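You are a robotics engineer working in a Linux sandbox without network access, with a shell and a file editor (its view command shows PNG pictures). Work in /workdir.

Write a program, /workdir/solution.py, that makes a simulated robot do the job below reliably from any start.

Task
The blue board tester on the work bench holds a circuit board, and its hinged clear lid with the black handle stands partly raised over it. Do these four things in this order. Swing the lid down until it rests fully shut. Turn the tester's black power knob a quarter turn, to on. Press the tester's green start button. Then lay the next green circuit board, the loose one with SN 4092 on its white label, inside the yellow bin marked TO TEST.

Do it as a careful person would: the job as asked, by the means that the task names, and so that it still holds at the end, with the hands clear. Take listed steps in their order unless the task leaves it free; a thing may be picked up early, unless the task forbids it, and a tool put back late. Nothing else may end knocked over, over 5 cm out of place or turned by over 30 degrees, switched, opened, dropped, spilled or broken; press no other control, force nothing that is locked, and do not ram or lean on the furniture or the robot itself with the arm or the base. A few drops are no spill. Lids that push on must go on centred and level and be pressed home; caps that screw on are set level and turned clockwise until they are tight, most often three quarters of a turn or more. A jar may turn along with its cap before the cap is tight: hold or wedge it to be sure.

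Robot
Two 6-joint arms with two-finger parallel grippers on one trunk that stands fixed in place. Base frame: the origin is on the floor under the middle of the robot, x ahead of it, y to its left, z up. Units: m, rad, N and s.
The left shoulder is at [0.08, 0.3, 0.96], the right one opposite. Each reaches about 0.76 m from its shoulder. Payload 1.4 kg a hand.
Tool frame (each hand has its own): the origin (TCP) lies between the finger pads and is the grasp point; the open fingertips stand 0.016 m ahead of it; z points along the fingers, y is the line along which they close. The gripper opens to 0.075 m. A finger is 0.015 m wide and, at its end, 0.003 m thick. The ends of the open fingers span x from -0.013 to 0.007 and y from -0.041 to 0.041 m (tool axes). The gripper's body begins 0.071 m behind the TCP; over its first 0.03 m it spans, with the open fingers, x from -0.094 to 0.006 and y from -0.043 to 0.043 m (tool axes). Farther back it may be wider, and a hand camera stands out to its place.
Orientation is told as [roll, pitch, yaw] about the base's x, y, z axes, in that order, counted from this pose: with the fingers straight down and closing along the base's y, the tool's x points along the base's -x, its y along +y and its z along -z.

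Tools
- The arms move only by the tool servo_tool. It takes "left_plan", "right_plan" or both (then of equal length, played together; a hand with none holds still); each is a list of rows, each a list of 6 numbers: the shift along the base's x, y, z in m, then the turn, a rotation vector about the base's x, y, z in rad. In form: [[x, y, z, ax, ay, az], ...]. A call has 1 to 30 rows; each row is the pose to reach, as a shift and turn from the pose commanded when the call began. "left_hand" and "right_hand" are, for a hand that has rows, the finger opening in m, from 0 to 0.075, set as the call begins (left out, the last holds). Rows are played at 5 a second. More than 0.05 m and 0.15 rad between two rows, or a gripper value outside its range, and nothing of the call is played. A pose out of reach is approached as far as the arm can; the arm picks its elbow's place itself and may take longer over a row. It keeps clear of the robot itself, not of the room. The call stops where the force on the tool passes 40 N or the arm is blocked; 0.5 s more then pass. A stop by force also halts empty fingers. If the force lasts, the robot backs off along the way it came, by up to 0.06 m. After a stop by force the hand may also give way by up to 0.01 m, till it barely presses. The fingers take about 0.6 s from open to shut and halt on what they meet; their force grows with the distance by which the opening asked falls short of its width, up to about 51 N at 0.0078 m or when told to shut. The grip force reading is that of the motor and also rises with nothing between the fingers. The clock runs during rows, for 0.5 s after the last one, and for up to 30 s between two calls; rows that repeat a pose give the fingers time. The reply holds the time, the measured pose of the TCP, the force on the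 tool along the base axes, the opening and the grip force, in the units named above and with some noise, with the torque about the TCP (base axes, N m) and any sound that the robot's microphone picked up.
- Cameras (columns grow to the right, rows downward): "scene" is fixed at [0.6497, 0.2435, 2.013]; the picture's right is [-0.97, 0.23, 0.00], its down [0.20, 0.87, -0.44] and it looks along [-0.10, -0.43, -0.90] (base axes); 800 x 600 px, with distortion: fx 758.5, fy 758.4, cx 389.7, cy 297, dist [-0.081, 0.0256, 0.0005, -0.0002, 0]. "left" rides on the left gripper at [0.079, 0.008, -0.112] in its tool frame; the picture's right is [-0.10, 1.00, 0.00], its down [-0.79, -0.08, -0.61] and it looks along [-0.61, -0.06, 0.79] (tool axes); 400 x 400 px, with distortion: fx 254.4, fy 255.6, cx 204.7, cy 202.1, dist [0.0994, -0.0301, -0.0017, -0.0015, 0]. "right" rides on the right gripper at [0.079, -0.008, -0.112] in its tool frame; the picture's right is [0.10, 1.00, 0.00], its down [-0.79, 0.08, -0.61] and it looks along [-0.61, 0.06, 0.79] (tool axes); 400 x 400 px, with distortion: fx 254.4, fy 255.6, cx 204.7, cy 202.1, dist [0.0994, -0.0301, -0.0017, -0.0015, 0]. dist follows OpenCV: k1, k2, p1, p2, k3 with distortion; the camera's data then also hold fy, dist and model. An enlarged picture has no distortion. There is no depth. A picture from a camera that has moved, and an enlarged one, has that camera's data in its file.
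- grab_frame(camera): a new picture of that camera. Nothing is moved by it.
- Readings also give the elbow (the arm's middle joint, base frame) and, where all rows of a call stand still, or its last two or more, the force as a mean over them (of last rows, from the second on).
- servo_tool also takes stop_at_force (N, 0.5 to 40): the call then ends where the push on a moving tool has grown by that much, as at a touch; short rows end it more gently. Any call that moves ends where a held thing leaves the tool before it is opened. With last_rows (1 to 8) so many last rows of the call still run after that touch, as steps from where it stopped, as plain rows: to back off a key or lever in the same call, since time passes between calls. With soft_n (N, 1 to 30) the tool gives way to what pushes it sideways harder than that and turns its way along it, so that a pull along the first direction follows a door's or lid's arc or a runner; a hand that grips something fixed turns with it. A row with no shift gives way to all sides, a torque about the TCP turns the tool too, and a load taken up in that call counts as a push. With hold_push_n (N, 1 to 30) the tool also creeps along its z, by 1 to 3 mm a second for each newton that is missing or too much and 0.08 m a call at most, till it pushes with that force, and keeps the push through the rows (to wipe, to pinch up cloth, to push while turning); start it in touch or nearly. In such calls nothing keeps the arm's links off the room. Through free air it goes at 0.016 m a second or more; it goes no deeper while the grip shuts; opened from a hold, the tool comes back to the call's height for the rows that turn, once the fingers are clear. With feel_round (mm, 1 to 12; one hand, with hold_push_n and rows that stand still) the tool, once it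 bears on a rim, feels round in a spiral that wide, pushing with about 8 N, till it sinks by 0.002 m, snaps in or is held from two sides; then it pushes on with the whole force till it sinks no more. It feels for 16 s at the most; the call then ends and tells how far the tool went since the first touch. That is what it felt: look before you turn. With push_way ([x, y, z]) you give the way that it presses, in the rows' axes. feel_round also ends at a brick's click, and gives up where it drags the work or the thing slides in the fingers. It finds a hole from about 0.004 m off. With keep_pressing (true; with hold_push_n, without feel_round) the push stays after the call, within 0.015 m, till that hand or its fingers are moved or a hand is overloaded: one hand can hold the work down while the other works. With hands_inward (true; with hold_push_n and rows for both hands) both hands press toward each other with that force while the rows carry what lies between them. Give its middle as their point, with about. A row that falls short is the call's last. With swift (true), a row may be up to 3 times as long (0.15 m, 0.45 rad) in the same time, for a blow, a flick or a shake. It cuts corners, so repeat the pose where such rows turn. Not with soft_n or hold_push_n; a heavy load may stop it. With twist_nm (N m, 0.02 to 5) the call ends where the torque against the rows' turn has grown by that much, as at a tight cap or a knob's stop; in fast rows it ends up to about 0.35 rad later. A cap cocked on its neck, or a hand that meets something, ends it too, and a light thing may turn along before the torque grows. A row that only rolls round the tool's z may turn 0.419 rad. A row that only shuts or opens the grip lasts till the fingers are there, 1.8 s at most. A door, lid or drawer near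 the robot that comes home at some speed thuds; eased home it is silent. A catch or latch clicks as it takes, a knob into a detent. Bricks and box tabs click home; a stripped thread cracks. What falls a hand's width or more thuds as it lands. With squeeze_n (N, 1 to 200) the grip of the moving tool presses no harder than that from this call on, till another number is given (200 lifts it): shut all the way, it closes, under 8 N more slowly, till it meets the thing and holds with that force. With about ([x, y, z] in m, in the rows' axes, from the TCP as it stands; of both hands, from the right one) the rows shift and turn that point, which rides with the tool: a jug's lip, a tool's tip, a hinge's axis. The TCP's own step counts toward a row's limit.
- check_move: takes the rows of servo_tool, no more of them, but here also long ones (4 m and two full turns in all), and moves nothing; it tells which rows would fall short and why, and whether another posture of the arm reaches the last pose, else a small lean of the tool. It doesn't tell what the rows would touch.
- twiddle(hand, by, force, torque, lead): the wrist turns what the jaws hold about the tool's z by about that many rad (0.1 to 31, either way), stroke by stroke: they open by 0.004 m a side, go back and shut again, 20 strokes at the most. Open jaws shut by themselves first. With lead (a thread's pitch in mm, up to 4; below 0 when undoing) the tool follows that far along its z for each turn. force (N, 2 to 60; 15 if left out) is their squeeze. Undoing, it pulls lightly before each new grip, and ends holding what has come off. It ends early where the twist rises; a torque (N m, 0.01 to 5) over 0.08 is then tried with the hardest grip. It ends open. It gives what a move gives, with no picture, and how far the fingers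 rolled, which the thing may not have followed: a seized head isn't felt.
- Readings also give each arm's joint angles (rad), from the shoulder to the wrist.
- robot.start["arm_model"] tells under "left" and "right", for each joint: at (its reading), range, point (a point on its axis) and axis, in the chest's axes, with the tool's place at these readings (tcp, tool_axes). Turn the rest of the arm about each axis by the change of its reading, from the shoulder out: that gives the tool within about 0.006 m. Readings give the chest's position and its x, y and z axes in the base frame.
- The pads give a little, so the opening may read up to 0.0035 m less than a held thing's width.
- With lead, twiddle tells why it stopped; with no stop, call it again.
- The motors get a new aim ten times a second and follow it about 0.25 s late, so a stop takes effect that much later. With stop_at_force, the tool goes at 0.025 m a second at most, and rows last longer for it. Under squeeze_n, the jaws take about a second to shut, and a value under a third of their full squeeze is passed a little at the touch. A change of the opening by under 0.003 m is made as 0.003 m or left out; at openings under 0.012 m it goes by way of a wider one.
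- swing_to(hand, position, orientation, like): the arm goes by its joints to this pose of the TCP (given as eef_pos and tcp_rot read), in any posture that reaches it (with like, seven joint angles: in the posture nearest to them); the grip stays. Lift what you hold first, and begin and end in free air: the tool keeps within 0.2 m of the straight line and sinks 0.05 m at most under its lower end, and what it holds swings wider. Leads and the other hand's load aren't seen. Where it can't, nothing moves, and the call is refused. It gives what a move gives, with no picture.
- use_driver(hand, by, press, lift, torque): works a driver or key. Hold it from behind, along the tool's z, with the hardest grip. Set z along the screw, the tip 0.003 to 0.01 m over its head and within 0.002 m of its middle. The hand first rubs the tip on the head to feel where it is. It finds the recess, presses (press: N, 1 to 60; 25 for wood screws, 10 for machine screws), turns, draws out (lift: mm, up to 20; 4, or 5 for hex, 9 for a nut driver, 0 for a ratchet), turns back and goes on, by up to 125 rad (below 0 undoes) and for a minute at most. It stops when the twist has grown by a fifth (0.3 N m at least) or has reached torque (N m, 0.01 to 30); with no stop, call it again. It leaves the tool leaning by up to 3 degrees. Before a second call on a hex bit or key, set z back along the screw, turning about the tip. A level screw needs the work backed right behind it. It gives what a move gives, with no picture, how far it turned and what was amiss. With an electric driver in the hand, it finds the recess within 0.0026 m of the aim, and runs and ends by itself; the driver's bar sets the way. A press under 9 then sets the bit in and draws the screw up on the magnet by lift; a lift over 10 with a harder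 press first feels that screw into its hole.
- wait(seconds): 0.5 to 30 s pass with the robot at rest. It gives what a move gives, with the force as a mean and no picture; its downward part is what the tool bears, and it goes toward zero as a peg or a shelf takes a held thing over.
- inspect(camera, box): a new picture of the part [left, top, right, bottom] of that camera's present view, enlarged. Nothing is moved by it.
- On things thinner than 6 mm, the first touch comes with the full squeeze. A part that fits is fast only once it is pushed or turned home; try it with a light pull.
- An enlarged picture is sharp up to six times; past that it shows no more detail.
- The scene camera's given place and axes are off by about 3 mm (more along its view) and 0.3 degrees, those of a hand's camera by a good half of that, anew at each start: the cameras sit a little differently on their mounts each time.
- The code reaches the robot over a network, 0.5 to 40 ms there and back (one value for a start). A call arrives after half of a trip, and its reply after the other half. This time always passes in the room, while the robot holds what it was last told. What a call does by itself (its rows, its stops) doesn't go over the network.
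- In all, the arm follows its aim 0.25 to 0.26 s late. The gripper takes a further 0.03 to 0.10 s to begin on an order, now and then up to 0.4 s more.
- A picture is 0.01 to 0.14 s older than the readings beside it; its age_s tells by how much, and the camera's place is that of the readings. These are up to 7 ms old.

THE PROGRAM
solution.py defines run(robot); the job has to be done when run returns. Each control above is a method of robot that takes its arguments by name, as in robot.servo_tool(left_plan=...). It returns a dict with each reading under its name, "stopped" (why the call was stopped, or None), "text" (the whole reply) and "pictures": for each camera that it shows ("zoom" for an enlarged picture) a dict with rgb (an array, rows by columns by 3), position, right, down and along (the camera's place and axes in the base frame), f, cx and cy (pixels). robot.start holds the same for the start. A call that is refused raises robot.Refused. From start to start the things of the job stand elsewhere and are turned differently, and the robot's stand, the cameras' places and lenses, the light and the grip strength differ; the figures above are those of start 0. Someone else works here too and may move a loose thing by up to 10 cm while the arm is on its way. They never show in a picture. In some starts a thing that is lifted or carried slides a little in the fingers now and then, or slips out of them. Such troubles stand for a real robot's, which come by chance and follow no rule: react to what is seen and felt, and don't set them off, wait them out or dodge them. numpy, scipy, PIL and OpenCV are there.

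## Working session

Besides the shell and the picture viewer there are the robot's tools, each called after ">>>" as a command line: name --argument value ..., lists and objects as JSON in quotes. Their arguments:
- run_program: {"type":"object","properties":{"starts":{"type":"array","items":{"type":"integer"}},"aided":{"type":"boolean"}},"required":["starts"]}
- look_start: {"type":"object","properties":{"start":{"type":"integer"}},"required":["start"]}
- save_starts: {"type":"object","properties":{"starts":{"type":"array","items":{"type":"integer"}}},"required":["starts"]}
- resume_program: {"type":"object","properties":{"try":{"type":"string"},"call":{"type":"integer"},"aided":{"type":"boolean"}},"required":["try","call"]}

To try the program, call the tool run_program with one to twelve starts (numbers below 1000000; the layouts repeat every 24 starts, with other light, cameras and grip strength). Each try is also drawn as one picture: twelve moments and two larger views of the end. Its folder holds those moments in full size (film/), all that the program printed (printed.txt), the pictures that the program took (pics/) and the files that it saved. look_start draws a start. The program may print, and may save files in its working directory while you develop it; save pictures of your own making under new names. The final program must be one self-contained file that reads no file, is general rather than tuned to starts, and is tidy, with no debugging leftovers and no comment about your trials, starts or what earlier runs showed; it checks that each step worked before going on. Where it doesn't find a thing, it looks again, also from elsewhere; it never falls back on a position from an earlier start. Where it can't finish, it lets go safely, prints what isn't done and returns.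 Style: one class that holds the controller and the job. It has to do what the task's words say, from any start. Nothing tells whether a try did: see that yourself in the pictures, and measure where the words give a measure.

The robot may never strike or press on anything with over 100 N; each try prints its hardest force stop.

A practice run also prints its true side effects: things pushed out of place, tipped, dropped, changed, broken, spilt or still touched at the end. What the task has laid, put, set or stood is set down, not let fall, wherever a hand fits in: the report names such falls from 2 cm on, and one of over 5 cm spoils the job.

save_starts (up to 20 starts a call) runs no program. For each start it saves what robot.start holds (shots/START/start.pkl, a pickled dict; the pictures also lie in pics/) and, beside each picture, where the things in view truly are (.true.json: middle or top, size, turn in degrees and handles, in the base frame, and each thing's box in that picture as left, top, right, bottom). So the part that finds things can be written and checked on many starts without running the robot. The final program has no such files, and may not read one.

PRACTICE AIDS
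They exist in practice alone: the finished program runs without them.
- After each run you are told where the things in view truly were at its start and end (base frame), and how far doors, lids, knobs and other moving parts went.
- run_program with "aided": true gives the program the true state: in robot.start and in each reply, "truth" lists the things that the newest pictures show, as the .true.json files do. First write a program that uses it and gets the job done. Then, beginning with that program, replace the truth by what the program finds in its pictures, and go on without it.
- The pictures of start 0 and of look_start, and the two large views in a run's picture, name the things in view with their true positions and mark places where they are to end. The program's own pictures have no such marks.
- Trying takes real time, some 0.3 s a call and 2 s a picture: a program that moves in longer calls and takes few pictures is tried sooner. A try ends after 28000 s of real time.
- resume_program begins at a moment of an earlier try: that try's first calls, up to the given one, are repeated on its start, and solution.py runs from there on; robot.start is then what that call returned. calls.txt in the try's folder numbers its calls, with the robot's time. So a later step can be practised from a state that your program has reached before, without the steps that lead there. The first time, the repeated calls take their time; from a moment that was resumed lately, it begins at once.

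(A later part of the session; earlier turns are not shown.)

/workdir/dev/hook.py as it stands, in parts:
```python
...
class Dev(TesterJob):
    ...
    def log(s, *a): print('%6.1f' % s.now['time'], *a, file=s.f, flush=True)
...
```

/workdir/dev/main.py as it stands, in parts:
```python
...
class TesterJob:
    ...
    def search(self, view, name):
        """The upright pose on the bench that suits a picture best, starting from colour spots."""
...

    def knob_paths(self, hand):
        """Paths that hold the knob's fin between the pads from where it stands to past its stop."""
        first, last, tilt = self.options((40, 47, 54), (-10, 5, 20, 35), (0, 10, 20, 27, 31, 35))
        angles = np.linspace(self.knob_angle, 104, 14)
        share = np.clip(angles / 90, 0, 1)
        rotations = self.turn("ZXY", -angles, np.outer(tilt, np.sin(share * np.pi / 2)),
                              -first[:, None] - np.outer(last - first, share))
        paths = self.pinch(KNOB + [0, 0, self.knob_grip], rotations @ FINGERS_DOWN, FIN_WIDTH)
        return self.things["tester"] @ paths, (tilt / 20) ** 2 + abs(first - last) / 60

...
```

>>> run_program --starts '[311147,319267,320276,323303,302042,303051,300000,301033,305069,304060,314198,309129]'

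```text
start 311147: the program ran to its end; ended at 218 s after 108 calls; force stops 0; side effects: none; picture: runs/042_start311147/film.png
truly, at the start (base frame, m): tester lid middle [0.812, -0.1, 1.056], turned to 35.0 degrees (shut 0.0, open 100.0); tester power switch middle [0.647, -0.19, 0.966], turned to 0.0 degrees (shut 0.0, open 90.0); green start button middle [0.645, -0.01, 0.961], slid to -0.0 (shut 0.0, open 0.004); circuit board middle [0.517, 0.13, 0.887], turned -165.0 degrees; test bin top [0.472, -0.115, 0.884], turned -115.0 degrees; to test bin middle [0.472, -0.115, 0.91], turned -115.0 degrees; passed bin middle [0.68, 0.4, 0.91], turned -180.0 degrees; circuit board middle [0.668, -0.448, 0.918], turned 179.0 degrees; yellow read button middle [0.745, 0.272, 0.914], slid to -0.0 (shut 0.0, open 0.004)
truly, at the end (base frame, m): tester lid middle [0.793, -0.1, 0.998], turned to 0.0 degrees (shut 0.0, open 100.0); tester power switch middle [0.647, -0.19, 0.966], turned to 90.0 degrees (shut 0.0, open 90.0); green start button middle [0.645, -0.01, 0.961], slid to -0.0 (shut 0.0, open 0.004); circuit board middle [0.469, -0.115, 0.891], turned 142.0 degrees; test bin top [0.472, -0.115, 0.884], turned -115.0 degrees
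truly, parts that move: tester lid turns from 0 (shut) to 100 (open) degrees: 35 at the start, -0 to 35 on the way, 0 at the end; tester power switch turns from 0 (shut) to 90 (open) degrees: 0 at the start, 0 to 90 on the way, 90 at the end; green start button slides from 0 (shut) to 4 (open) mm: -0 at the start, -0 to 4 on the way, -0 at the end; yellow read button slides from 0 (shut) to 4 (open) mm: -0 at the start, -0 to -0 on the way, -0 at the end
sim 218 s real 354 s

start 319267: the program ran to its end; ended at 184 s after 98 calls; force stops 0; side effects: none; picture: runs/042_start319267/film.png
truly, at the start (base frame, m): tester lid middle [0.812, -0.1, 1.056], turned to 35.0 degrees (shut 0.0, open 100.0); tester power switch middle [0.647, -0.19, 0.966], turned to 0.0 degrees (shut 0.0, open 90.0); green start button middle [0.645, -0.01, 0.961], slid to -0.0 (shut 0.0, open 0.004); circuit board middle [0.374, -0.186, 0.887], turned 136.0 degrees; test bin top [0.423, -0.493, 0.884], turned 151.0 degrees; to test bin middle [0.423, -0.493, 0.91], turned 151.0 degrees; passed bin middle [0.68, 0.4, 0.91], turned -180.0 degrees; circuit board middle [0.668, -0.448, 0.918], turned 179.0 degrees; yellow read button middle [0.745, 0.272, 0.914], slid to -0.0 (shut 0.0, open 0.004)
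truly, at the end (base frame, m): tester lid middle [0.793, -0.1, 0.998], turned to 0.0 degrees (shut 0.0, open 100.0); tester power switch middle [0.647, -0.19, 0.966], turned to 90.0 degrees (shut 0.0, open 90.0); green start button middle [0.645, -0.01, 0.961], slid to -0.0 (shut 0.0, open 0.004); circuit board middle [0.423, -0.491, 0.891], turned -120.0 degrees; test bin top [0.423, -0.493, 0.884], turned 151.0 degrees; to test bin middle [0.423, -0.493, 0.91], turned 151.0 degrees
truly, parts that move: tester lid turns from 0 (shut) to 100 (open) degrees: 35 at the start, -0 to 35 on the way, 0 at the end; tester power switch turns from 0 (shut) to 90 (open) degrees: 0 at the start, 0 to 90 on the way, 90 at the end; green start button slides from 0 (shut) to 4 (open) mm: -0 at the start, -0 to 4 on the way, -0 at the end; yellow read button slides from 0 (shut) to 4 (open) mm: -0 at the start, -0 to -0 on the way, -0 at the end
sim 183 s real 315 s

start 320276: the program ran to its end; ended at 192 s after 101 calls; force stops 0; side effects: none; picture: runs/042_start320276/film.png
truly, at the start (base frame, m): tester lid middle [0.812, -0.1, 1.056], turned to 35.0 degrees (shut 0.0, open 100.0); tester power switch middle [0.647, -0.19, 0.966], turned to 0.0 degrees (shut 0.0, open 90.0); green start button middle [0.645, -0.01, 0.961], slid to -0.0 (shut 0.0, open 0.004); circuit board middle [0.428, -0.017, 0.887], turned -3.0 degrees; test bin top [0.466, -0.389, 0.884], turned 33.0 degrees; to test bin middle [0.466, -0.389, 0.91], turned 33.0 degrees; passed bin middle [0.68, 0.4, 0.91], turned -180.0 degrees; circuit board middle [0.668, -0.448, 0.918], turned 179.0 degrees; yellow read button middle [0.745, 0.272, 0.914], slid to -0.0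 (shut 0.0, open 0.004); rework bin middle [0.68, 0.535, 0.91], turned -180.0 degrees
truly, at the end (base frame, m): tester lid middle [0.793, -0.1, 0.998], turned to 0.0 degrees (shut 0.0, open 100.0); tester power switch middle [0.647, -0.19, 0.966], turned to 90.0 degrees (shut 0.0, open 90.0); green start button middle [0.645, -0.01, 0.961], slid to -0.0 (shut 0.0, open 0.004); circuit board middle [0.453, -0.4, 0.891], turned -57.0 degrees; test bin top [0.466, -0.389, 0.884], turned 33.0 degrees; to test bin middle [0.466, -0.389, 0.91], turned 33.0 degrees
truly, parts that move: tester lid turns from 0 (shut) to 100 (open) degrees: 35 at the start, -0 to 35 on the way, 0 at the end; tester power switch turns from 0 (shut) to 90 (open) degrees: 0 at the start, 0 to 90 on the way, 90 at the end; green start button slides from 0 (shut) to 4 (open) mm: -0 at the start, -0 to 4 on the way, -0 at the end; yellow read button slides from 0 (shut) to 4 (open) mm: -0 at the start, -0 to -0 on the way, -0 at the end
sim 191 s real 314 s

start 323303: the program ran to its end; ended at 217 s after 105 calls; force stops 0; side effects: none; picture: runs/042_start323303/film.png
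truly, at the start (base frame, m): tester lid middle [0.812, -0.1, 1.056], turned to 35.0 degrees (shut 0.0, open 100.0); tester power switch middle [0.647, -0.19, 0.966], turned to 0.0 degrees (shut 0.0, open 90.0); green start button middle [0.645, -0.01, 0.961], slid to -0.0 (shut 0.0, open 0.004); circuit board middle [0.54, -0.002, 0.887], turned 119.0 degrees; test bin top [0.414, -0.184, 0.884], turned 48.0 degrees; to test bin middle [0.414, -0.184, 0.91], turned 48.0 degrees; circuit board middle [0.668, -0.448, 0.918], turned 179.0 degrees; passed bin middle [0.68, 0.4, 0.91], turned -180.0 degrees; circuit board middle [0.668, -0.56, 0.918], turned 180.0 degrees; yellow read button middle [0.745, 0.272, 0.914], slid to -0.0 (shut 0.0, open 0.004)
truly, at the end (base frame, m): tester lid middle [0.793, -0.1, 0.998], turned to 0.0 degrees (shut 0.0, open 100.0); tester power switch middle [0.647, -0.19, 0.966], turned to 89.9 degrees (shut 0.0, open 90.0); green start button middle [0.645, -0.01, 0.961], slid to -0.0 (shut 0.0, open 0.004); circuit board middle [0.42, -0.193, 0.891], turned 127.0 degrees; test bin top [0.414, -0.184, 0.884], turned 48.0 degrees; to test bin middle [0.414, -0.184, 0.91], turned 48.0 degrees
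truly, parts that move: tester lid turns from 0 (shut) to 100 (open) degrees: 35 at the start, -0 to 35 on the way, 0 at the end; tester power switch turns from 0 (shut) to 90 (open) degrees: 0 at the start, 0 to 89.9 on the way, 89.9 at the end; green start button slides from 0 (shut) to 4 (open) mm: -0 at the start, -0 to 4 on the way, -0 at the end; yellow read button slides from 0 (shut) to 4 (open) mm: -0 at the start, -0 to -0 on the way, -0 at the end
sim 217 s real 343 s

start 302042: the program ran to its end; ended at 215 s after 107 calls; force stops 0; side effects: none; picture: runs/042_start302042/film.png
truly, at the start (base frame, m): tester lid middle [0.812, -0.15, 1.056], turned to 35.0 degrees (shut 0.0, open 100.0); tester power switch middle [0.647, -0.24, 0.966], turned to 0.0 degrees (shut 0.0, open 90.0); green start button middle [0.645, -0.06, 0.961], slid to -0.0 (shut 0.0, open 0.004); circuit board middle [0.464, 0.135, 0.887], turned -140.0 degrees; test bin top [0.447, -0.153, 0.884], turned 14.0 degrees; to test bin middle [0.447, -0.153, 0.91], turned 14.0 degrees; passed bin middle [0.68, 0.35, 0.91], turned -180.0 degrees; yellow read button middle [0.745, 0.222, 0.914], slid to -0.0 (shut 0.0, open 0.004); rework bin middle [0.68, 0.485, 0.91], turned -180.0 degrees
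truly, at the end (base frame, m): tester lid middle [0.793, -0.15, 0.998], turned to 0.0 degrees (shut 0.0, open 100.0); tester power switch middle [0.647, -0.24, 0.966], turned to 89.9 degrees (shut 0.0, open 90.0); green start button middle [0.645, -0.06, 0.961], slid to -0.0 (shut 0.0, open 0.004); circuit board middle [0.444, -0.156, 0.891], turned -76.0 degrees; test bin top [0.447, -0.153, 0.884], turned 14.0 degrees; to test bin middle [0.447, -0.153, 0.91], turned 14.0 degrees
truly, parts that move: tester lid turns from 0 (shut) to 100 (open) degrees: 35 at the start, -0 to 35 on the way, 0 at the end; tester power switch turns from 0 (shut) to 90 (open) degrees: 0 at the start, 0 to 90 on the way, 89.9 at the end; green start button slides from 0 (shut) to 4 (open) mm: -0 at the start, -0 to 4 on the way, -0 at the end; yellow read button slides from 0 (shut) to 4 (open) mm: -0 at the start, -0 to -0 on the way, -0 at the end
sim 215 s real 341 s

start 303051: the program ran to its end; ended at 181 s after 98 calls; force stops 0; side effects: none; picture: runs/042_start303051/film.png
truly, at the start (base frame, m): tester lid middle [0.812, -0.25, 1.056], turned to 35.0 degrees (shut 0.0, open 100.0); tester power switch middle [0.647, -0.34, 0.966], turned to 0.0 degrees (shut 0.0, open 90.0); green start button middle [0.645, -0.16, 0.961], slid to -0.0 (shut 0.0, open 0.004); circuit board middle [0.385, 0.092, 0.887], turned -41.0 degrees; test bin top [0.472, -0.235, 0.884], turned -168.0 degrees; to test bin middle [0.472, -0.235, 0.91], turned -168.0 degrees; passed bin middle [0.68, 0.25, 0.91], turned -180.0 degrees; rework bin middle [0.68, 0.385, 0.91], turned -180.0 degrees; circuit board middle [0.668, -0.598, 0.918], turned 179.0 degrees
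truly, at the end (base frame, m): tester lid middle [0.793, -0.25, 0.998], turned to 0.0 degrees (shut 0.0, open 100.0); tester power switch middle [0.647, -0.34, 0.966], turned to 89.9 degrees (shut 0.0, open 90.0); green start button middle [0.645, -0.16, 0.961], slid to -0.0 (shut 0.0, open 0.004); circuit board middle [0.456, -0.244, 0.891], turned -168.0 degrees; test bin top [0.472, -0.237, 0.884], turned -168.0 degrees; to test bin middle [0.472, -0.237, 0.91], turned -168.0 degrees
truly, parts that move: tester lid turns from 0 (shut) to 100 (open) degrees: 35 at the start, -0 to 35 on the way, 0 at the end; tester power switch turns from 0 (shut) to 90 (open) degrees: 0 at the start, 0 to 89.9 on the way, 89.9 at the end; green start button slides from 0 (shut) to 4 (open) mm: -0 at the start, -0 to 4 on the way, -0 at the end; yellow read button slides from 0 (shut) to 4 (open) mm: -0 at the start, -0 to -0 on the way, -0 at the end
sim 180 s real 289 s

start 300000: the program ran to its end; ended at 180 s after 99 calls; force stops 0; side effects: none; picture: runs/042_start300000/film.png
truly, at the start (base frame, m): tester lid middle [0.812, -0.2, 1.056], turned to 35.0 degrees (shut 0.0, open 100.0); tester power switch middle [0.647, -0.29, 0.966], turned to 0.0 degrees (shut 0.0, open 90.0); green start button middle [0.645, -0.11, 0.961], slid to -0.0 (shut 0.0, open 0.004); circuit board middle [0.455, -0.08, 0.887], turned 148.0 degrees; test bin top [0.489, -0.267, 0.884], turned -21.0 degrees; to test bin middle [0.489, -0.267, 0.91], turned -21.0 degrees; passed bin middle [0.68, 0.3, 0.91], turned -180.0 degrees; rework bin middle [0.68, 0.435, 0.91], turned -180.0 degrees
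truly, at the end (base frame, m): tester lid middle [0.793, -0.2, 0.998], turned to 0.0 degrees (shut 0.0, open 100.0); tester power switch middle [0.647, -0.29, 0.966], turned to 90.0 degrees (shut 0.0, open 90.0); green start button middle [0.645, -0.11, 0.961], slid to -0.0 (shut 0.0, open 0.004); circuit board middle [0.471, -0.257, 0.891], turned -112.0 degrees; test bin top [0.489, -0.267, 0.884], turned -21.0 degrees; to test bin middle [0.489, -0.267, 0.91], turned -21.0 degrees
truly, parts that move: tester lid turns from 0 (shut) to 100 (open) degrees: 35 at the start, -0 to 35 on the way, 0 at the end; tester power switch turns from 0 (shut) to 90 (open) degrees: 0 at the start, 0 to 90 on the way, 90 at the end; green start button slides from 0 (shut) to 4 (open) mm: -0 at the start, -0 to 4 on the way, -0 at the end; yellow read button slides from 0 (shut) to 4 (open) mm: -0 at the start, -0 to -0 on the way, -0 at the end
sim 180 s real 296 s

start 301033: the program ran to its end; ended at 193 s after 103 calls; force stops 0; side effects: none; picture: runs/042_start301033/film.png
truly, at the start (base frame, m): tester lid middle [0.812, 0.15, 1.056], turned to 35.0 degrees (shut 0.0, open 100.0); tester power switch middle [0.647, 0.06, 0.966], turned to 0.0 degrees (shut 0.0, open 90.0); green start button middle [0.645, 0.24, 0.961], slid to -0.0 (shut 0.0, open 0.004); circuit board middle [0.473, 0.091, 0.887], turned 18.0 degrees; test bin top [0.446, -0.207, 0.884], turned -22.0 degrees; to test bin middle [0.446, -0.207, 0.91], turned -22.0 degrees; white near button middle [0.394, -0.73, 0.904], slid to -0.0 (shut 0.0, open 0.004); circuit board middle [0.668, -0.422, 0.918], turned -180.0 degrees; circuit board middle [0.668, -0.31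, 0.918], turned 180.0 degrees; drive switch middle [0.495, -0.735, 0.909], turned to 0.0 degrees (shut 0.0, open 90.0); circuit board middle [0.668, -0.534, 0.918], turned -180.0 degrees; black far button middle [0.394, -0.78, 0.904], slid to -0.0 (shut 0.0, open 0.004); circuit board middle [0.668, -0.198, 0.918], turned 179.0 degrees
truly, at the end (base frame, m): tester lid middle [0.793, 0.15, 0.998], turned to 0.0 degrees (shut 0.0, open 100.0); tester power switch middle [0.647, 0.06, 0.966], turned to 90.0 degrees (shut 0.0, open 90.0); green start button middle [0.645, 0.24, 0.961], slid to -0.0 (shut 0.0, open 0.004); circuit board middle [0.473, -0.206, 0.891], turned 67.0 degrees; test bin top [0.446, -0.207, 0.884], turned -22.0 degrees; white near button middle [0.394, -0.73, 0.904], slid to -0.0 (shut 0.0, open 0.004); black far button middle [0.394, -0.78, 0.904], slid to -0.0 (shut 0.0, open 0.004); to test bin middle [0.446, -0.207, 0.91], turned -22.0 degrees; drive switch middle [0.495, -0.735, 0.909], turned to 0.0 degrees (shut 0.0, open 90.0); clamp switch middle [0.495, -0.81, 0.909], turned to 0.0 degrees (shut 0.0, open 90.0)
truly, parts that move: tester lid turns from 0 (shut) to 100 (open) degrees: 35 at the start, -0 to 35 on the way, 0 at the end; tester power switch turns from 0 (shut) to 90 (open) degrees: 0 at the start, 0 to 90 on the way, 90 at the end; green start button slides from 0 (shut) to 4 (open) mm: -0 at the start, -0 to 4 on the way, -0 at the end; white near button slides from 0 (shut) to 4 (open) mm: -0 at the start, -0 to -0 on the way, -0 at the end; drive switch turns from 0 (shut) to 90 (open) degrees: 0 at the start, 0 to 0 on the way, 0 at the end; black far button slides from 0 (shut) to 4 (open) mm: -0 at the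 start, -0 to -0 on the way, -0 at the end; clamp switch turns from 0 (shut) to 90 (open) degrees: 0 at the start, 0 to 0 on the way, 0 at the end; yellow read button slides from 0 (shut) to 4 (open) mm: -0 at the start, -0 to -0 on the way, -0 at the end
sim 192 s real 325 s

start 305069: the program ran to its end; ended at 224 s after 118 calls; force stops 0; side effects: none; picture: runs/042_start305069/film.png
truly, at the start (base frame, m): tester lid middle [0.812, 0.15, 1.056], turned to 35.0 degrees (shut 0.0, open 100.0); tester power switch middle [0.647, 0.06, 0.966], turned to 0.0 degrees (shut 0.0, open 90.0); green start button middle [0.645, 0.24, 0.961], slid to -0.0 (shut 0.0, open 0.004); circuit board middle [0.459, 0.179, 0.887], turned -92.0 degrees; test bin top [0.391, -0.079, 0.884], turned 100.0 degrees; to test bin middle [0.391, -0.079, 0.91], turned 100.0 degrees; circuit board middle [0.668, -0.198, 0.918], turned 179.0 degrees; circuit board middle [0.668, -0.31, 0.918], turned 180.0 degrees; circuit board middle [0.668, -0.422, 0.918], turned -180.0 degrees; circuit board middle [0.741, -0.198, 0.918], turned -179.0 degrees
truly, at the end (base frame, m): tester lid middle [0.793, 0.15, 0.998], turned to 0.0 degrees (shut 0.0, open 100.0); tester power switch middle [0.647, 0.06, 0.966], turned to 90.0 degrees (shut 0.0, open 90.0); green start button middle [0.645, 0.24, 0.961], slid to -0.0 (shut 0.0, open 0.004); circuit board middle [0.401, -0.087, 0.891], turned -80.0 degrees; test bin top [0.391, -0.079, 0.884], turned 100.0 degrees; white near button middle [0.394, -0.73, 0.904], slid to -0.0 (shut 0.0, open 0.004); black far button middle [0.394, -0.78, 0.904], slid to -0.0 (shut 0.0, open 0.004); drive switch middle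 [0.495, -0.735, 0.909], turned to 0.0 degrees (shut 0.0, open 90.0); clamp switch middle [0.495, -0.81, 0.909], turned to 0.0 degrees (shut 0.0, open 90.0); to test bin middle [0.391, -0.079, 0.91], turned 100.0 degrees
truly, parts that move: tester lid turns from 0 (shut) to 100 (open) degrees: 35 at the start, -0 to 35 on the way, 0 at the end; tester power switch turns from 0 (shut) to 90 (open) degrees: 0 at the start, 0 to 90 on the way, 90 at the end; green start button slides from 0 (shut) to 4 (open) mm: -0 at the start, -0 to 4 on the way, -0 at the end; white near button slides from 0 (shut) to 4 (open) mm: -0 at the start, -0 to -0 on the way, -0 at the end; black far button slides from 0 (shut) to 4 (open) mm: -0 at the start, -0 to -0 on the way, -0 at the end; drive switch turns from 0 (shut) to 90 (open) degrees: 0 at the start, 0 to 0 on the way, 0 at the end; clamp switch turns from 0 (shut) to 90 (open) degrees: 0 at the start, 0 to 0 on the way, 0 at the end; yellow read button slides from 0 (shut) to 4 (open) mm: -0 at the start, -0 to -0 on the way, -0 at the end
sim 223 s real 351 s

start 304060: the program ran to its end; ended at 198 s after 100 calls; force stops 0; side effects: none; picture: runs/042_start304060/film.png
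truly, at the start (base frame, m): tester lid middle [0.812, 0.15, 1.056], turned to 35.0 degrees (shut 0.0, open 100.0); tester power switch middle [0.647, 0.06, 0.966], turned to 0.0 degrees (shut 0.0, open 90.0); green start button middle [0.645, 0.24, 0.961], slid to -0.0 (shut 0.0, open 0.004); circuit board middle [0.472, 0.261, 0.887], turned 67.0 degrees; test bin top [0.495, -0.008, 0.884], turned 122.0 degrees; to test bin middle [0.495, -0.008, 0.91], turned 122.0 degrees; circuit board middle [0.668, -0.198, 0.918], turned 179.0 degrees
truly, at the end (base frame, m): tester lid middle [0.793, 0.15, 0.998], turned to 0.0 degrees (shut 0.0, open 100.0); tester power switch middle [0.647, 0.06, 0.966], turned to 89.8 degrees (shut 0.0, open 90.0); green start button middle [0.645, 0.24, 0.961], slid to -0.0 (shut 0.0, open 0.004); circuit board middle [0.508, -0.004, 0.891], turned 33.0 degrees; test bin top [0.495, -0.008, 0.884], turned 122.0 degrees; white near button middle [0.394, -0.73, 0.904], slid to -0.0 (shut 0.0, open 0.004); black far button middle [0.394, -0.78, 0.904], slid to -0.0 (shut 0.0, open 0.004); drive switch middle [0.495, -0.735, 0.909], turned to 0.0 degrees (shut 0.0, open 90.0); clamp switch middle [0.495, -0.81, 0.909], turned to 0.0 degrees (shut 0.0, open 90.0)
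truly, parts that move: tester lid turns from 0 (shut) to 100 (open) degrees: 35 at the start, -0 to 35 on the way, 0 at the end; tester power switch turns from 0 (shut) to 90 (open) degrees: 0 at the start, 0 to 89.9 on the way, 89.8 at the end; green start button slides from 0 (shut) to 4 (open) mm: -0 at the start, -0 to 4 on the way, -0 at the end; yellow read button slides from 0 (shut) to 4 (open) mm: -0 at the start, -0 to -0 on the way, -0 at the end; white near button slides from 0 (shut) to 4 (open) mm: -0 at the start, -0 to -0 on the way, -0 at the end; black far button slides from 0 (shut) to 4 (open) mm: -0 at the start, -0 to -0 on the way, -0 at the end; drive switch turns from 0 (shut) to 90 (open) degrees: 0 at the start, 0 to 0 on the way, 0 at the end; clamp switch turns from 0 (shut) to 90 (open) degrees: 0 at the start, 0 to 0 on the way, 0 at the end
sim 197 s real 304 s

start 314198: the program ran to its end; ended at 173 s after 97 calls; force stops 0; side effects: none; picture: runs/042_start314198/film.png
truly, at the start (base frame, m): tester lid middle [0.812, -0.25, 1.056], turned to 35.0 degrees (shut 0.0, open 100.0); tester power switch middle [0.647, -0.34, 0.966], turned to 0.0 degrees (shut 0.0, open 90.0); green start button middle [0.645, -0.16, 0.961], slid to -0.0 (shut 0.0, open 0.004); circuit board middle [0.373, -0.072, 0.887], turned 179.0 degrees; test bin top [0.468, -0.288, 0.884], turned 138.0 degrees; to test bin middle [0.468, -0.288, 0.91], turned 138.0 degrees; passed bin middle [0.68, 0.25, 0.91], turned -180.0 degrees; rework bin middle [0.68, 0.385, 0.91], turned -180.0 degrees; circuit board middle [0.668, -0.598, 0.918], turned 179.0 degrees
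truly, at the end (base frame, m): tester lid middle [0.793, -0.25, 0.998], turned to 0.0 degrees (shut 0.0, open 100.0); tester power switch middle [0.647, -0.34, 0.966], turned to 89.8 degrees (shut 0.0, open 90.0); green start button middle [0.645, -0.16, 0.961], slid to -0.0 (shut 0.0, open 0.004); circuit board middle [0.457, -0.279, 0.891], turned -132.0 degrees; test bin top [0.468, -0.288, 0.884], turned 138.0 degrees; to test bin middle [0.468, -0.288, 0.91], turned 138.0 degrees
truly, parts that move: tester lid turns from 0 (shut) to 100 (open) degrees: 35 at the start, -0 to 35 on the way, 0 at the end; tester power switch turns from 0 (shut) to 90 (open) degrees: 0 at the start, 0 to 89.8 on the way, 89.8 at the end; green start button slides from 0 (shut) to 4 (open) mm: -0 at the start, -0 to 4 on the way, -0 at the end; yellow read button slides from 0 (shut) to 4 (open) mm: -0 at the start, -0 to -0 on the way, -0 at the end
sim 173 s real 277 s

start 309129: the program ran to its end; ended at 182 s after 100 calls; force stops 0; side effects: none; picture: runs/042_start309129/film.png
truly, at the start (base frame, m): tester lid middle [0.812, -0.15, 1.056], turned to 35.0 degrees (shut 0.0, open 100.0); tester power switch middle [0.647, -0.24, 0.966], turned to 0.0 degrees (shut 0.0, open 90.0); green start button middle [0.645, -0.06, 0.961], slid to -0.0 (shut 0.0, open 0.004); circuit board middle [0.404, -0.228, 0.887], turned 70.0 degrees; test bin top [0.434, -0.404, 0.884], turned -84.0 degrees; to test bin middle [0.434, -0.404, 0.91], turned -84.0 degrees; passed bin middle [0.68, 0.35, 0.91], turned -180.0 degrees; yellow read button middle [0.745, 0.222, 0.914], slid to -0.0 (shut 0.0, open 0.004); rework bin middle [0.68, 0.485,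 0.91], turned -180.0 degrees
truly, at the end (base frame, m): tester lid middle [0.793, -0.15, 0.998], turned to 0.0 degrees (shut 0.0, open 100.0); tester power switch middle [0.647, -0.24, 0.966], turned to 90.0 degrees (shut 0.0, open 90.0); green start button middle [0.645, -0.06, 0.961], slid to -0.0 (shut 0.0, open 0.004); circuit board middle [0.443, -0.428, 0.891], turned 7.0 degrees; test bin top [0.434, -0.404, 0.884], turned -83.0 degrees; to test bin middle [0.434, -0.404, 0.91], turned -83.0 degrees
truly, parts that move: tester lid turns from 0 (shut) to 100 (open) degrees: 35 at the start, -0 to 35 on the way, 0 at the end; tester power switch turns from 0 (shut) to 90 (open) degrees: 0 at the start, 0 to 90 on the way, 90 at the end; green start button slides from 0 (shut) to 4 (open) mm: -0 at the start, -0 to 4 on the way, -0 at the end; yellow read button slides from 0 (shut) to 4 (open) mm: -0 at the start, -0 to -0 on the way, -0 at the end
sim 182 s real 308 s
```

```bash
cd /workdir; python3 dev/summ.py runs/042_start* | cut -c1-250; grep -h "RESTATE" runs/042*/log.txt | awk '{$1="";print}' | sort | uniq -c | sort -rn | grep -i "refus\|stop" | head; python3 - <<'E'
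import glob,re,numpy as np
v=[]
for f in glob.glob('/workdir/runs/042*/log.txt'):
    for l in open(f):
        m=re.search(r'RESTATE.*\[([^\]]*)\]',l)
        if m: v.append(np.linalg.norm([float(x) for x in m.group(1).split()]))
print(len(v), np.percentile(v,[50,75,90,100]))
E
for f in runs/042*/log.txt; do grep -h "JOINTS\|bear_down" $f | tr '\n' ' ' | sed -E 's/bear_down.bear_down//g; s/p \[[^]]*\]//g; s/  +/ /g' | cut -c1-220; echo; done
```

```text
042_start300000 L35 L34 <c> L-0 H-0 P0 <c> P90 P90 <c> P90 D.30 21:.85/.82 22:.85/.83 23:.85/.94 24:.85/.94 25:.63/.83 26:.63/.80 | tes0.95 bis0.75 teh0.80 bos0.91 bih0.89 
042_start301033 L35 L35 <c> L-0 H-0 P0 <c> P92 P92 <c> P92 D.30 21:.85/.83 22:.85/.81 23:.85/.82 24:.85/.82 25:.62/.74 26:.62/.66 | tes0.98 bis1.00 teh0.79 bos0.94 bih1.00 
042_start302042 L35 L35 <c> L-0 H-0 P2 <c> P92 P92 <c> P92 D.29 21:.85/.86 22:.85/.88 23:.78/.90 24:.85/.91 25:.66/.80 26:.64/.78 | tes0.97 bis0.96 teh0.78 bos0.94 bih1.00 
042_start303051 L34 L34 <c> L-0 H-1 P0 <c> P90 P90 <c> P90 D.31 21:.63/.92 22:.63/.92 23:.52/.91 24:.53/.91 25:.68/.96 26:.68/.94 | tes0.97 bis1.00 teh0.77 bos0.92 bih1.00 
042_start304060 L35 L35 <c> L0 H-0 P0 <c> P90 P90 <c> P90 D.30 21:.86/.74 22:.86/.74 23:.78/.68 24:.78/.68 25:.34/.86 26:.32/.88 | tes0.92 bis1.00 teh0.80 bos0.96 bih0.97 
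042_start305069 L35 L34 <c> L0 H-0 P2 <c> P90 P90 <c> P90 D.29 21:.78/.91 22:.78/.91 23:.78/.20 24:.38/.00 REJECT 27:.53/.91 28:.86/.18 29:.53/.93 30:.53/.93 31:.68/.97 32:.68/.85 | tes0.98 bis0.96 teh0.79 bos0.91 bih1.00 
042_start309129 L35 L35 <c> L-0 H-0 P0 <c> P90 P90 <c> P90 D.30 21:.76/.82 22:.76/.82 23:.74/.84 24:.74/.84 25:.59/.90 26:.59/.93 | tes0.95 bis0.96 teh0.75 bos0.95 bih0.93 
042_start311147 L35 L32 <c> L-0 H-0 P0 <c> P90 P90 <c> P90 D.29 22:.85/.81 23:.85/.81 24:.78/.90 25:.78/.90 26:.65/.60 27:.63/.85 | tes0.95 bis1.00 teh0.74 bos0.89 bih0.95 
042_start314198 L34 L34 <c> L-0 H-0 P2 <c> P90 P90 <c> P90 D.28 21:.85/.93 22:.85/.90 23:.85/.93 24:.85/.94 25:.64/.91 26:.64/.88 | tes0.93 bis0.93 teh0.75 bos0.96 bih0.93 
042_start319267 L35 L34 <c> L-0 H-0 P0 <c> P90 P90 <c> P90 D.28 21:.85/.81 22:.85/.83 23:.85/.86 24:.85/.86 25:.65/.84 26:.64/.88 | tes0.98 bis0.95 teh0.74 bos0.93 bih1.00 
042_start320276 L34 L34 <c> L-0 H-0 P0 <c> P92 P92 <c> P92 D.31 21:.78/.94 22:.78/.94 23:.67/.99 24:.67/.99 25:.59/.92 26:.59/.95 | tes0.95 bis0.98 teh0.71 bos0.93 bih1.00 
042_start323303 L35 L35 <c> L0 H-0 P0 <c> P90 P90 REJECT <c> P90 D.29 21:.85/.78 22:.85/.81 23:.85/.83 24:.85/.83 25:.65/.90 26:.65/.84 | tes0.97 bis1.00 teh0.62 bos0.93 bih1.00 
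99 [0.42426407 1.01239573 1.52970585 2.99499583]
 115.4 JOINTS [ 0.33 0.68 1.16 0.35 1.59 -0.09] 117.5 r n 8 err [18.1 5.5 40.3] r7.3 F [-2 0 6] gap 0.0 click 

 123.3 JOINTS [0.11 0.59 1.24 0.41 1.58 0.06] 125.5 l n 8 err [16.0 -2.6 36.6] r6.6 F [2 0 9] gap 0.0 click 

 135.2 JOINTS [0.40 0.80 0.93 0.49 1.62 0.04] 137.3 r n 8 err [12.7 6.2 42.6] r6.4 F [2 1 7] gap 0.0 click 

 110.8 JOINTS [0.24 0.69 1.08 0.48 1.59 0.00] 113.0 r n 8 err [17.4 3.9 37.7] r7.0 F [-4 -1 6] gap 0.0 click 

 129.5 JOINTS [ 0.09 0.62 1.20 0.46 1.53 -0.02] 131.6 l n 8 err [17.2 -2.0 38.2] r6.7 F [-1 -1 8] gap 0.0 click 

 138.2 JOINTS [0.09 0.62 1.21 0.44 1.55 0.01] 140.3 l n 8 err [18.0 -1.4 38.7] r7.3 F [ 2 -1 8] gap 0.0 click 

 122.4 JOINTS [0.36 0.72 1.16 0.25 1.54 0.02] 124.5 r n 8 err [18.6 6.9 45.1] r8.1 F [1 1 8] gap 0.0 click 

 153.0 JOINTS [0.50 0.79 1.12 0.11 1.61 0.01] 155.1 l n 8 err [16.9 -9.6 50.5] r8.4 F [-5 1 6] gap 0.0 click 

 113.0 JOINTS [ 0.25 0.70 1.06 0.51 1.59 -0.02] 115.2 r n 8 err [15.0 4.2 37.3] r6.6 F [-3 -1 6] gap 0.0 click 

 121.4 JOINTS [ 0.47 0.73 1.22 0.05 1.60 -0.01] 123.5 r n 8 err [16.2 8.9 49.8] r8.5 F [1 0 7] gap 0.0 click 

 132.5 JOINTS [ 0.44 0.73 1.20 0.09 1.54 -0.02] 134.6 r n 8 err [17.7 6.8 48.6] r8.0 F [-4 -2 6] gap 0.0 click 

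 142.4 JOINTS [0.46 0.79 1.02 0.27 1.57 0.09] 144.5 r n 8 err [15.2 7.5 45.8] r7.2 F [2 1 8] gap 0.0 click 
```

```bash
cd /workdir; for f in $(grep -l "left the tool" runs/*/log.txt); do grep -h "left the tool" $f | sed -E "s#^#$(basename $(dirname $f)) #; s/err \[[^]]*\]//; s/F \[[^]]*\]//; s/\(.* hand\).*//; s/  +/ /g"; done; echo; grep -l "BINMOVED True" runs/*/log.txt; ls runs | wc -l
```

```text
010_start3 61.2 r turn_knob/run n 4 p [ 633.9 -339.5 999.3] r0.1 gap 0.0 click stopped in row 3 
016_start44 141.1 r line/pick_up n 10 p [421.2 16.4 953.4] r0.1 gap 0.0 stopped in row 6 
026_start260000 137.5 r line/pick_up n 9 p [505.7 123.5 965.8] r0.1 gap 0.0 stopped in row 7 
035_start292304 157.8 r line/pick_up n 18 p [511.8 121.4 952.4] r0.1 gap 10.0 stopped in row 11 

runs/013_start2/log.txt
runs/017_start4/log.txt
197
```

```bash
cd /workdir; cp dev/main.py dev/main_042.py; cp dev/main.py solution.py; python3 - <<'E'
import ast,re
s=open('solution.py').read(); t=ast.parse(s)
print('lines',s.count('\n'),'longest',max(map(len,s.split('\n'))))
names=[n.name for n in ast.walk(t) if isinstance(n,ast.FunctionDef)]+[x.id for n in t.body if isinstance(n,ast.Assign) for tg in n.targets for x in ast.walk(tg) if isinstance(x,ast.Name)]+[a.asname or a.name for n in t.body if isinstance(n,(ast.Import,ast.ImportFrom)) for a in n.names]
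print('used once:',[n for n in names if len(re.findall(r'\b'+n+r'\b',s))<2])
attrs=set(re.findall(r'self\.(\w+)',s)); print('attrs once:',[a for a in attrs if len(re.findall(r'\b'+a+r'\b',s))<2])
for f in ast.walk(t):
    if isinstance(f,ast.FunctionDef):
        st={x.id for x in ast.walk(f) if isinstance(x,ast.Name) and isinstance(x.ctx,ast.Store)}|{a.arg for a in f.args.args}; ld={x.id for x in ast.walk(f) if isinstance(x,ast.Name) and isinstance(x.ctx,ast.Load)}
        u=st-ld-{'_','self'}
        if u: print(f.name,u)
print(re.findall(r'open\(|truth|pickle|imwrite|\.save|print\(',s))
E
grep -n "#" solution.py | grep -v "# ---" | cut -c1-130; python3 -c "
for n in (6,7,8,10,12,13,15,16,17,18,21,22): print(next(k for k in range(400000+n*1013,500000) if k%24==n),end=', ')"
```

```text
lines 1138 longest 100
used once: ['__init__']
attrs once: []
knob_paths {'hand'}
['print(', 'print(']
18:JOINTS = [0, 1, 3, 4, 5, 6]                       # the entries of the readings that are real joints
19:SLACK = np.array([5, 13, 14, 10, 8, 6]) * 1e-3    # how far each joint trails its command, in rad
20:STIFFNESS = np.array([80, 80, 80, 10, 10, 10])    # of the joints, in N m per rad
22:TIP_CORNERS = np.array([[0.007, 0, 0.016], [-0.005, 0, 0.016]])    # tool frame
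23:CAMERA = np.array([0.086, 0, -0.122])                              # middle of its housing
26:# The bench, as a grid of places in the base frame. The tester stands in a row with other things.
29:BENCH_GUESS = 0.88                                # where the search begins; the height is measured
32:# The tester, from the middle of its top plate, with x toward the hinge.
35:HANDLE = np.array([-0.179, 0, 0.039])             # middle of the bar, from the hinge
37:LID_RANGE = 50                                    # from shut to where the handle gets out of reach
38:LID_SWEEP = 36                                    # the hand begins no lower, to be over the handle
44:# The board and the bin, from the middle of their undersides.
53:OPENING = 0.022                                   # how much wider than the connector the hand opens
56:PALE, BRIGHT, GREEN, YELLOW = range(4)            # the channels that a picture is split into
57:UNFIT = 10.0                                      # the cost from which a pose is not used
147:        low[2] = 0.35                             # keeps the elbow short of straight
182:            held = 100 * (allowed != wish)[..., None]          # pins a joint at its limit
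339:        stretch = abs(np.diff(1 / np.maximum(knots[:, 2], 0.3)))   # a long arm strays if hurried
592:        large = np.bincount(patches.ravel())[patches] * CELL ** 2 > 0.006      # not a loose board
848:        else:                                     # on the knob's skirt, or over its fin
1009:        doubt = np.array([0.03, 0.06, 0.012, 0.0025, 0.002, 0.0025])   # the play between the pads
1083:        costs += attempt * self.random.random(costs.shape)     # a retry may take another grasp
406086, 407095, 408104, 410146, 412164, 413173, 415215, 416224, 417233, 418242, 421293, 422302, 
```

```bash
cd /workdir; sed -i 's/    def knob_paths(self, hand):/    def knob_paths(self, _):/' dev/main.py; cp dev/main.py solution.py; cp dev/main.py dev/main_043.py; grep -n "def knob_paths" solution.py; md5sum solution.py; tail -5 solution.py
```

```text
821:    def knob_paths(self, _):
dc6bacf45d2e67b9c3aa4e1ca38e5c6e  solution.py
            print("Not done: " + "; ".join(step[0] for step in steps) + ".")


def run(robot):
    TesterJob(robot).run()
```

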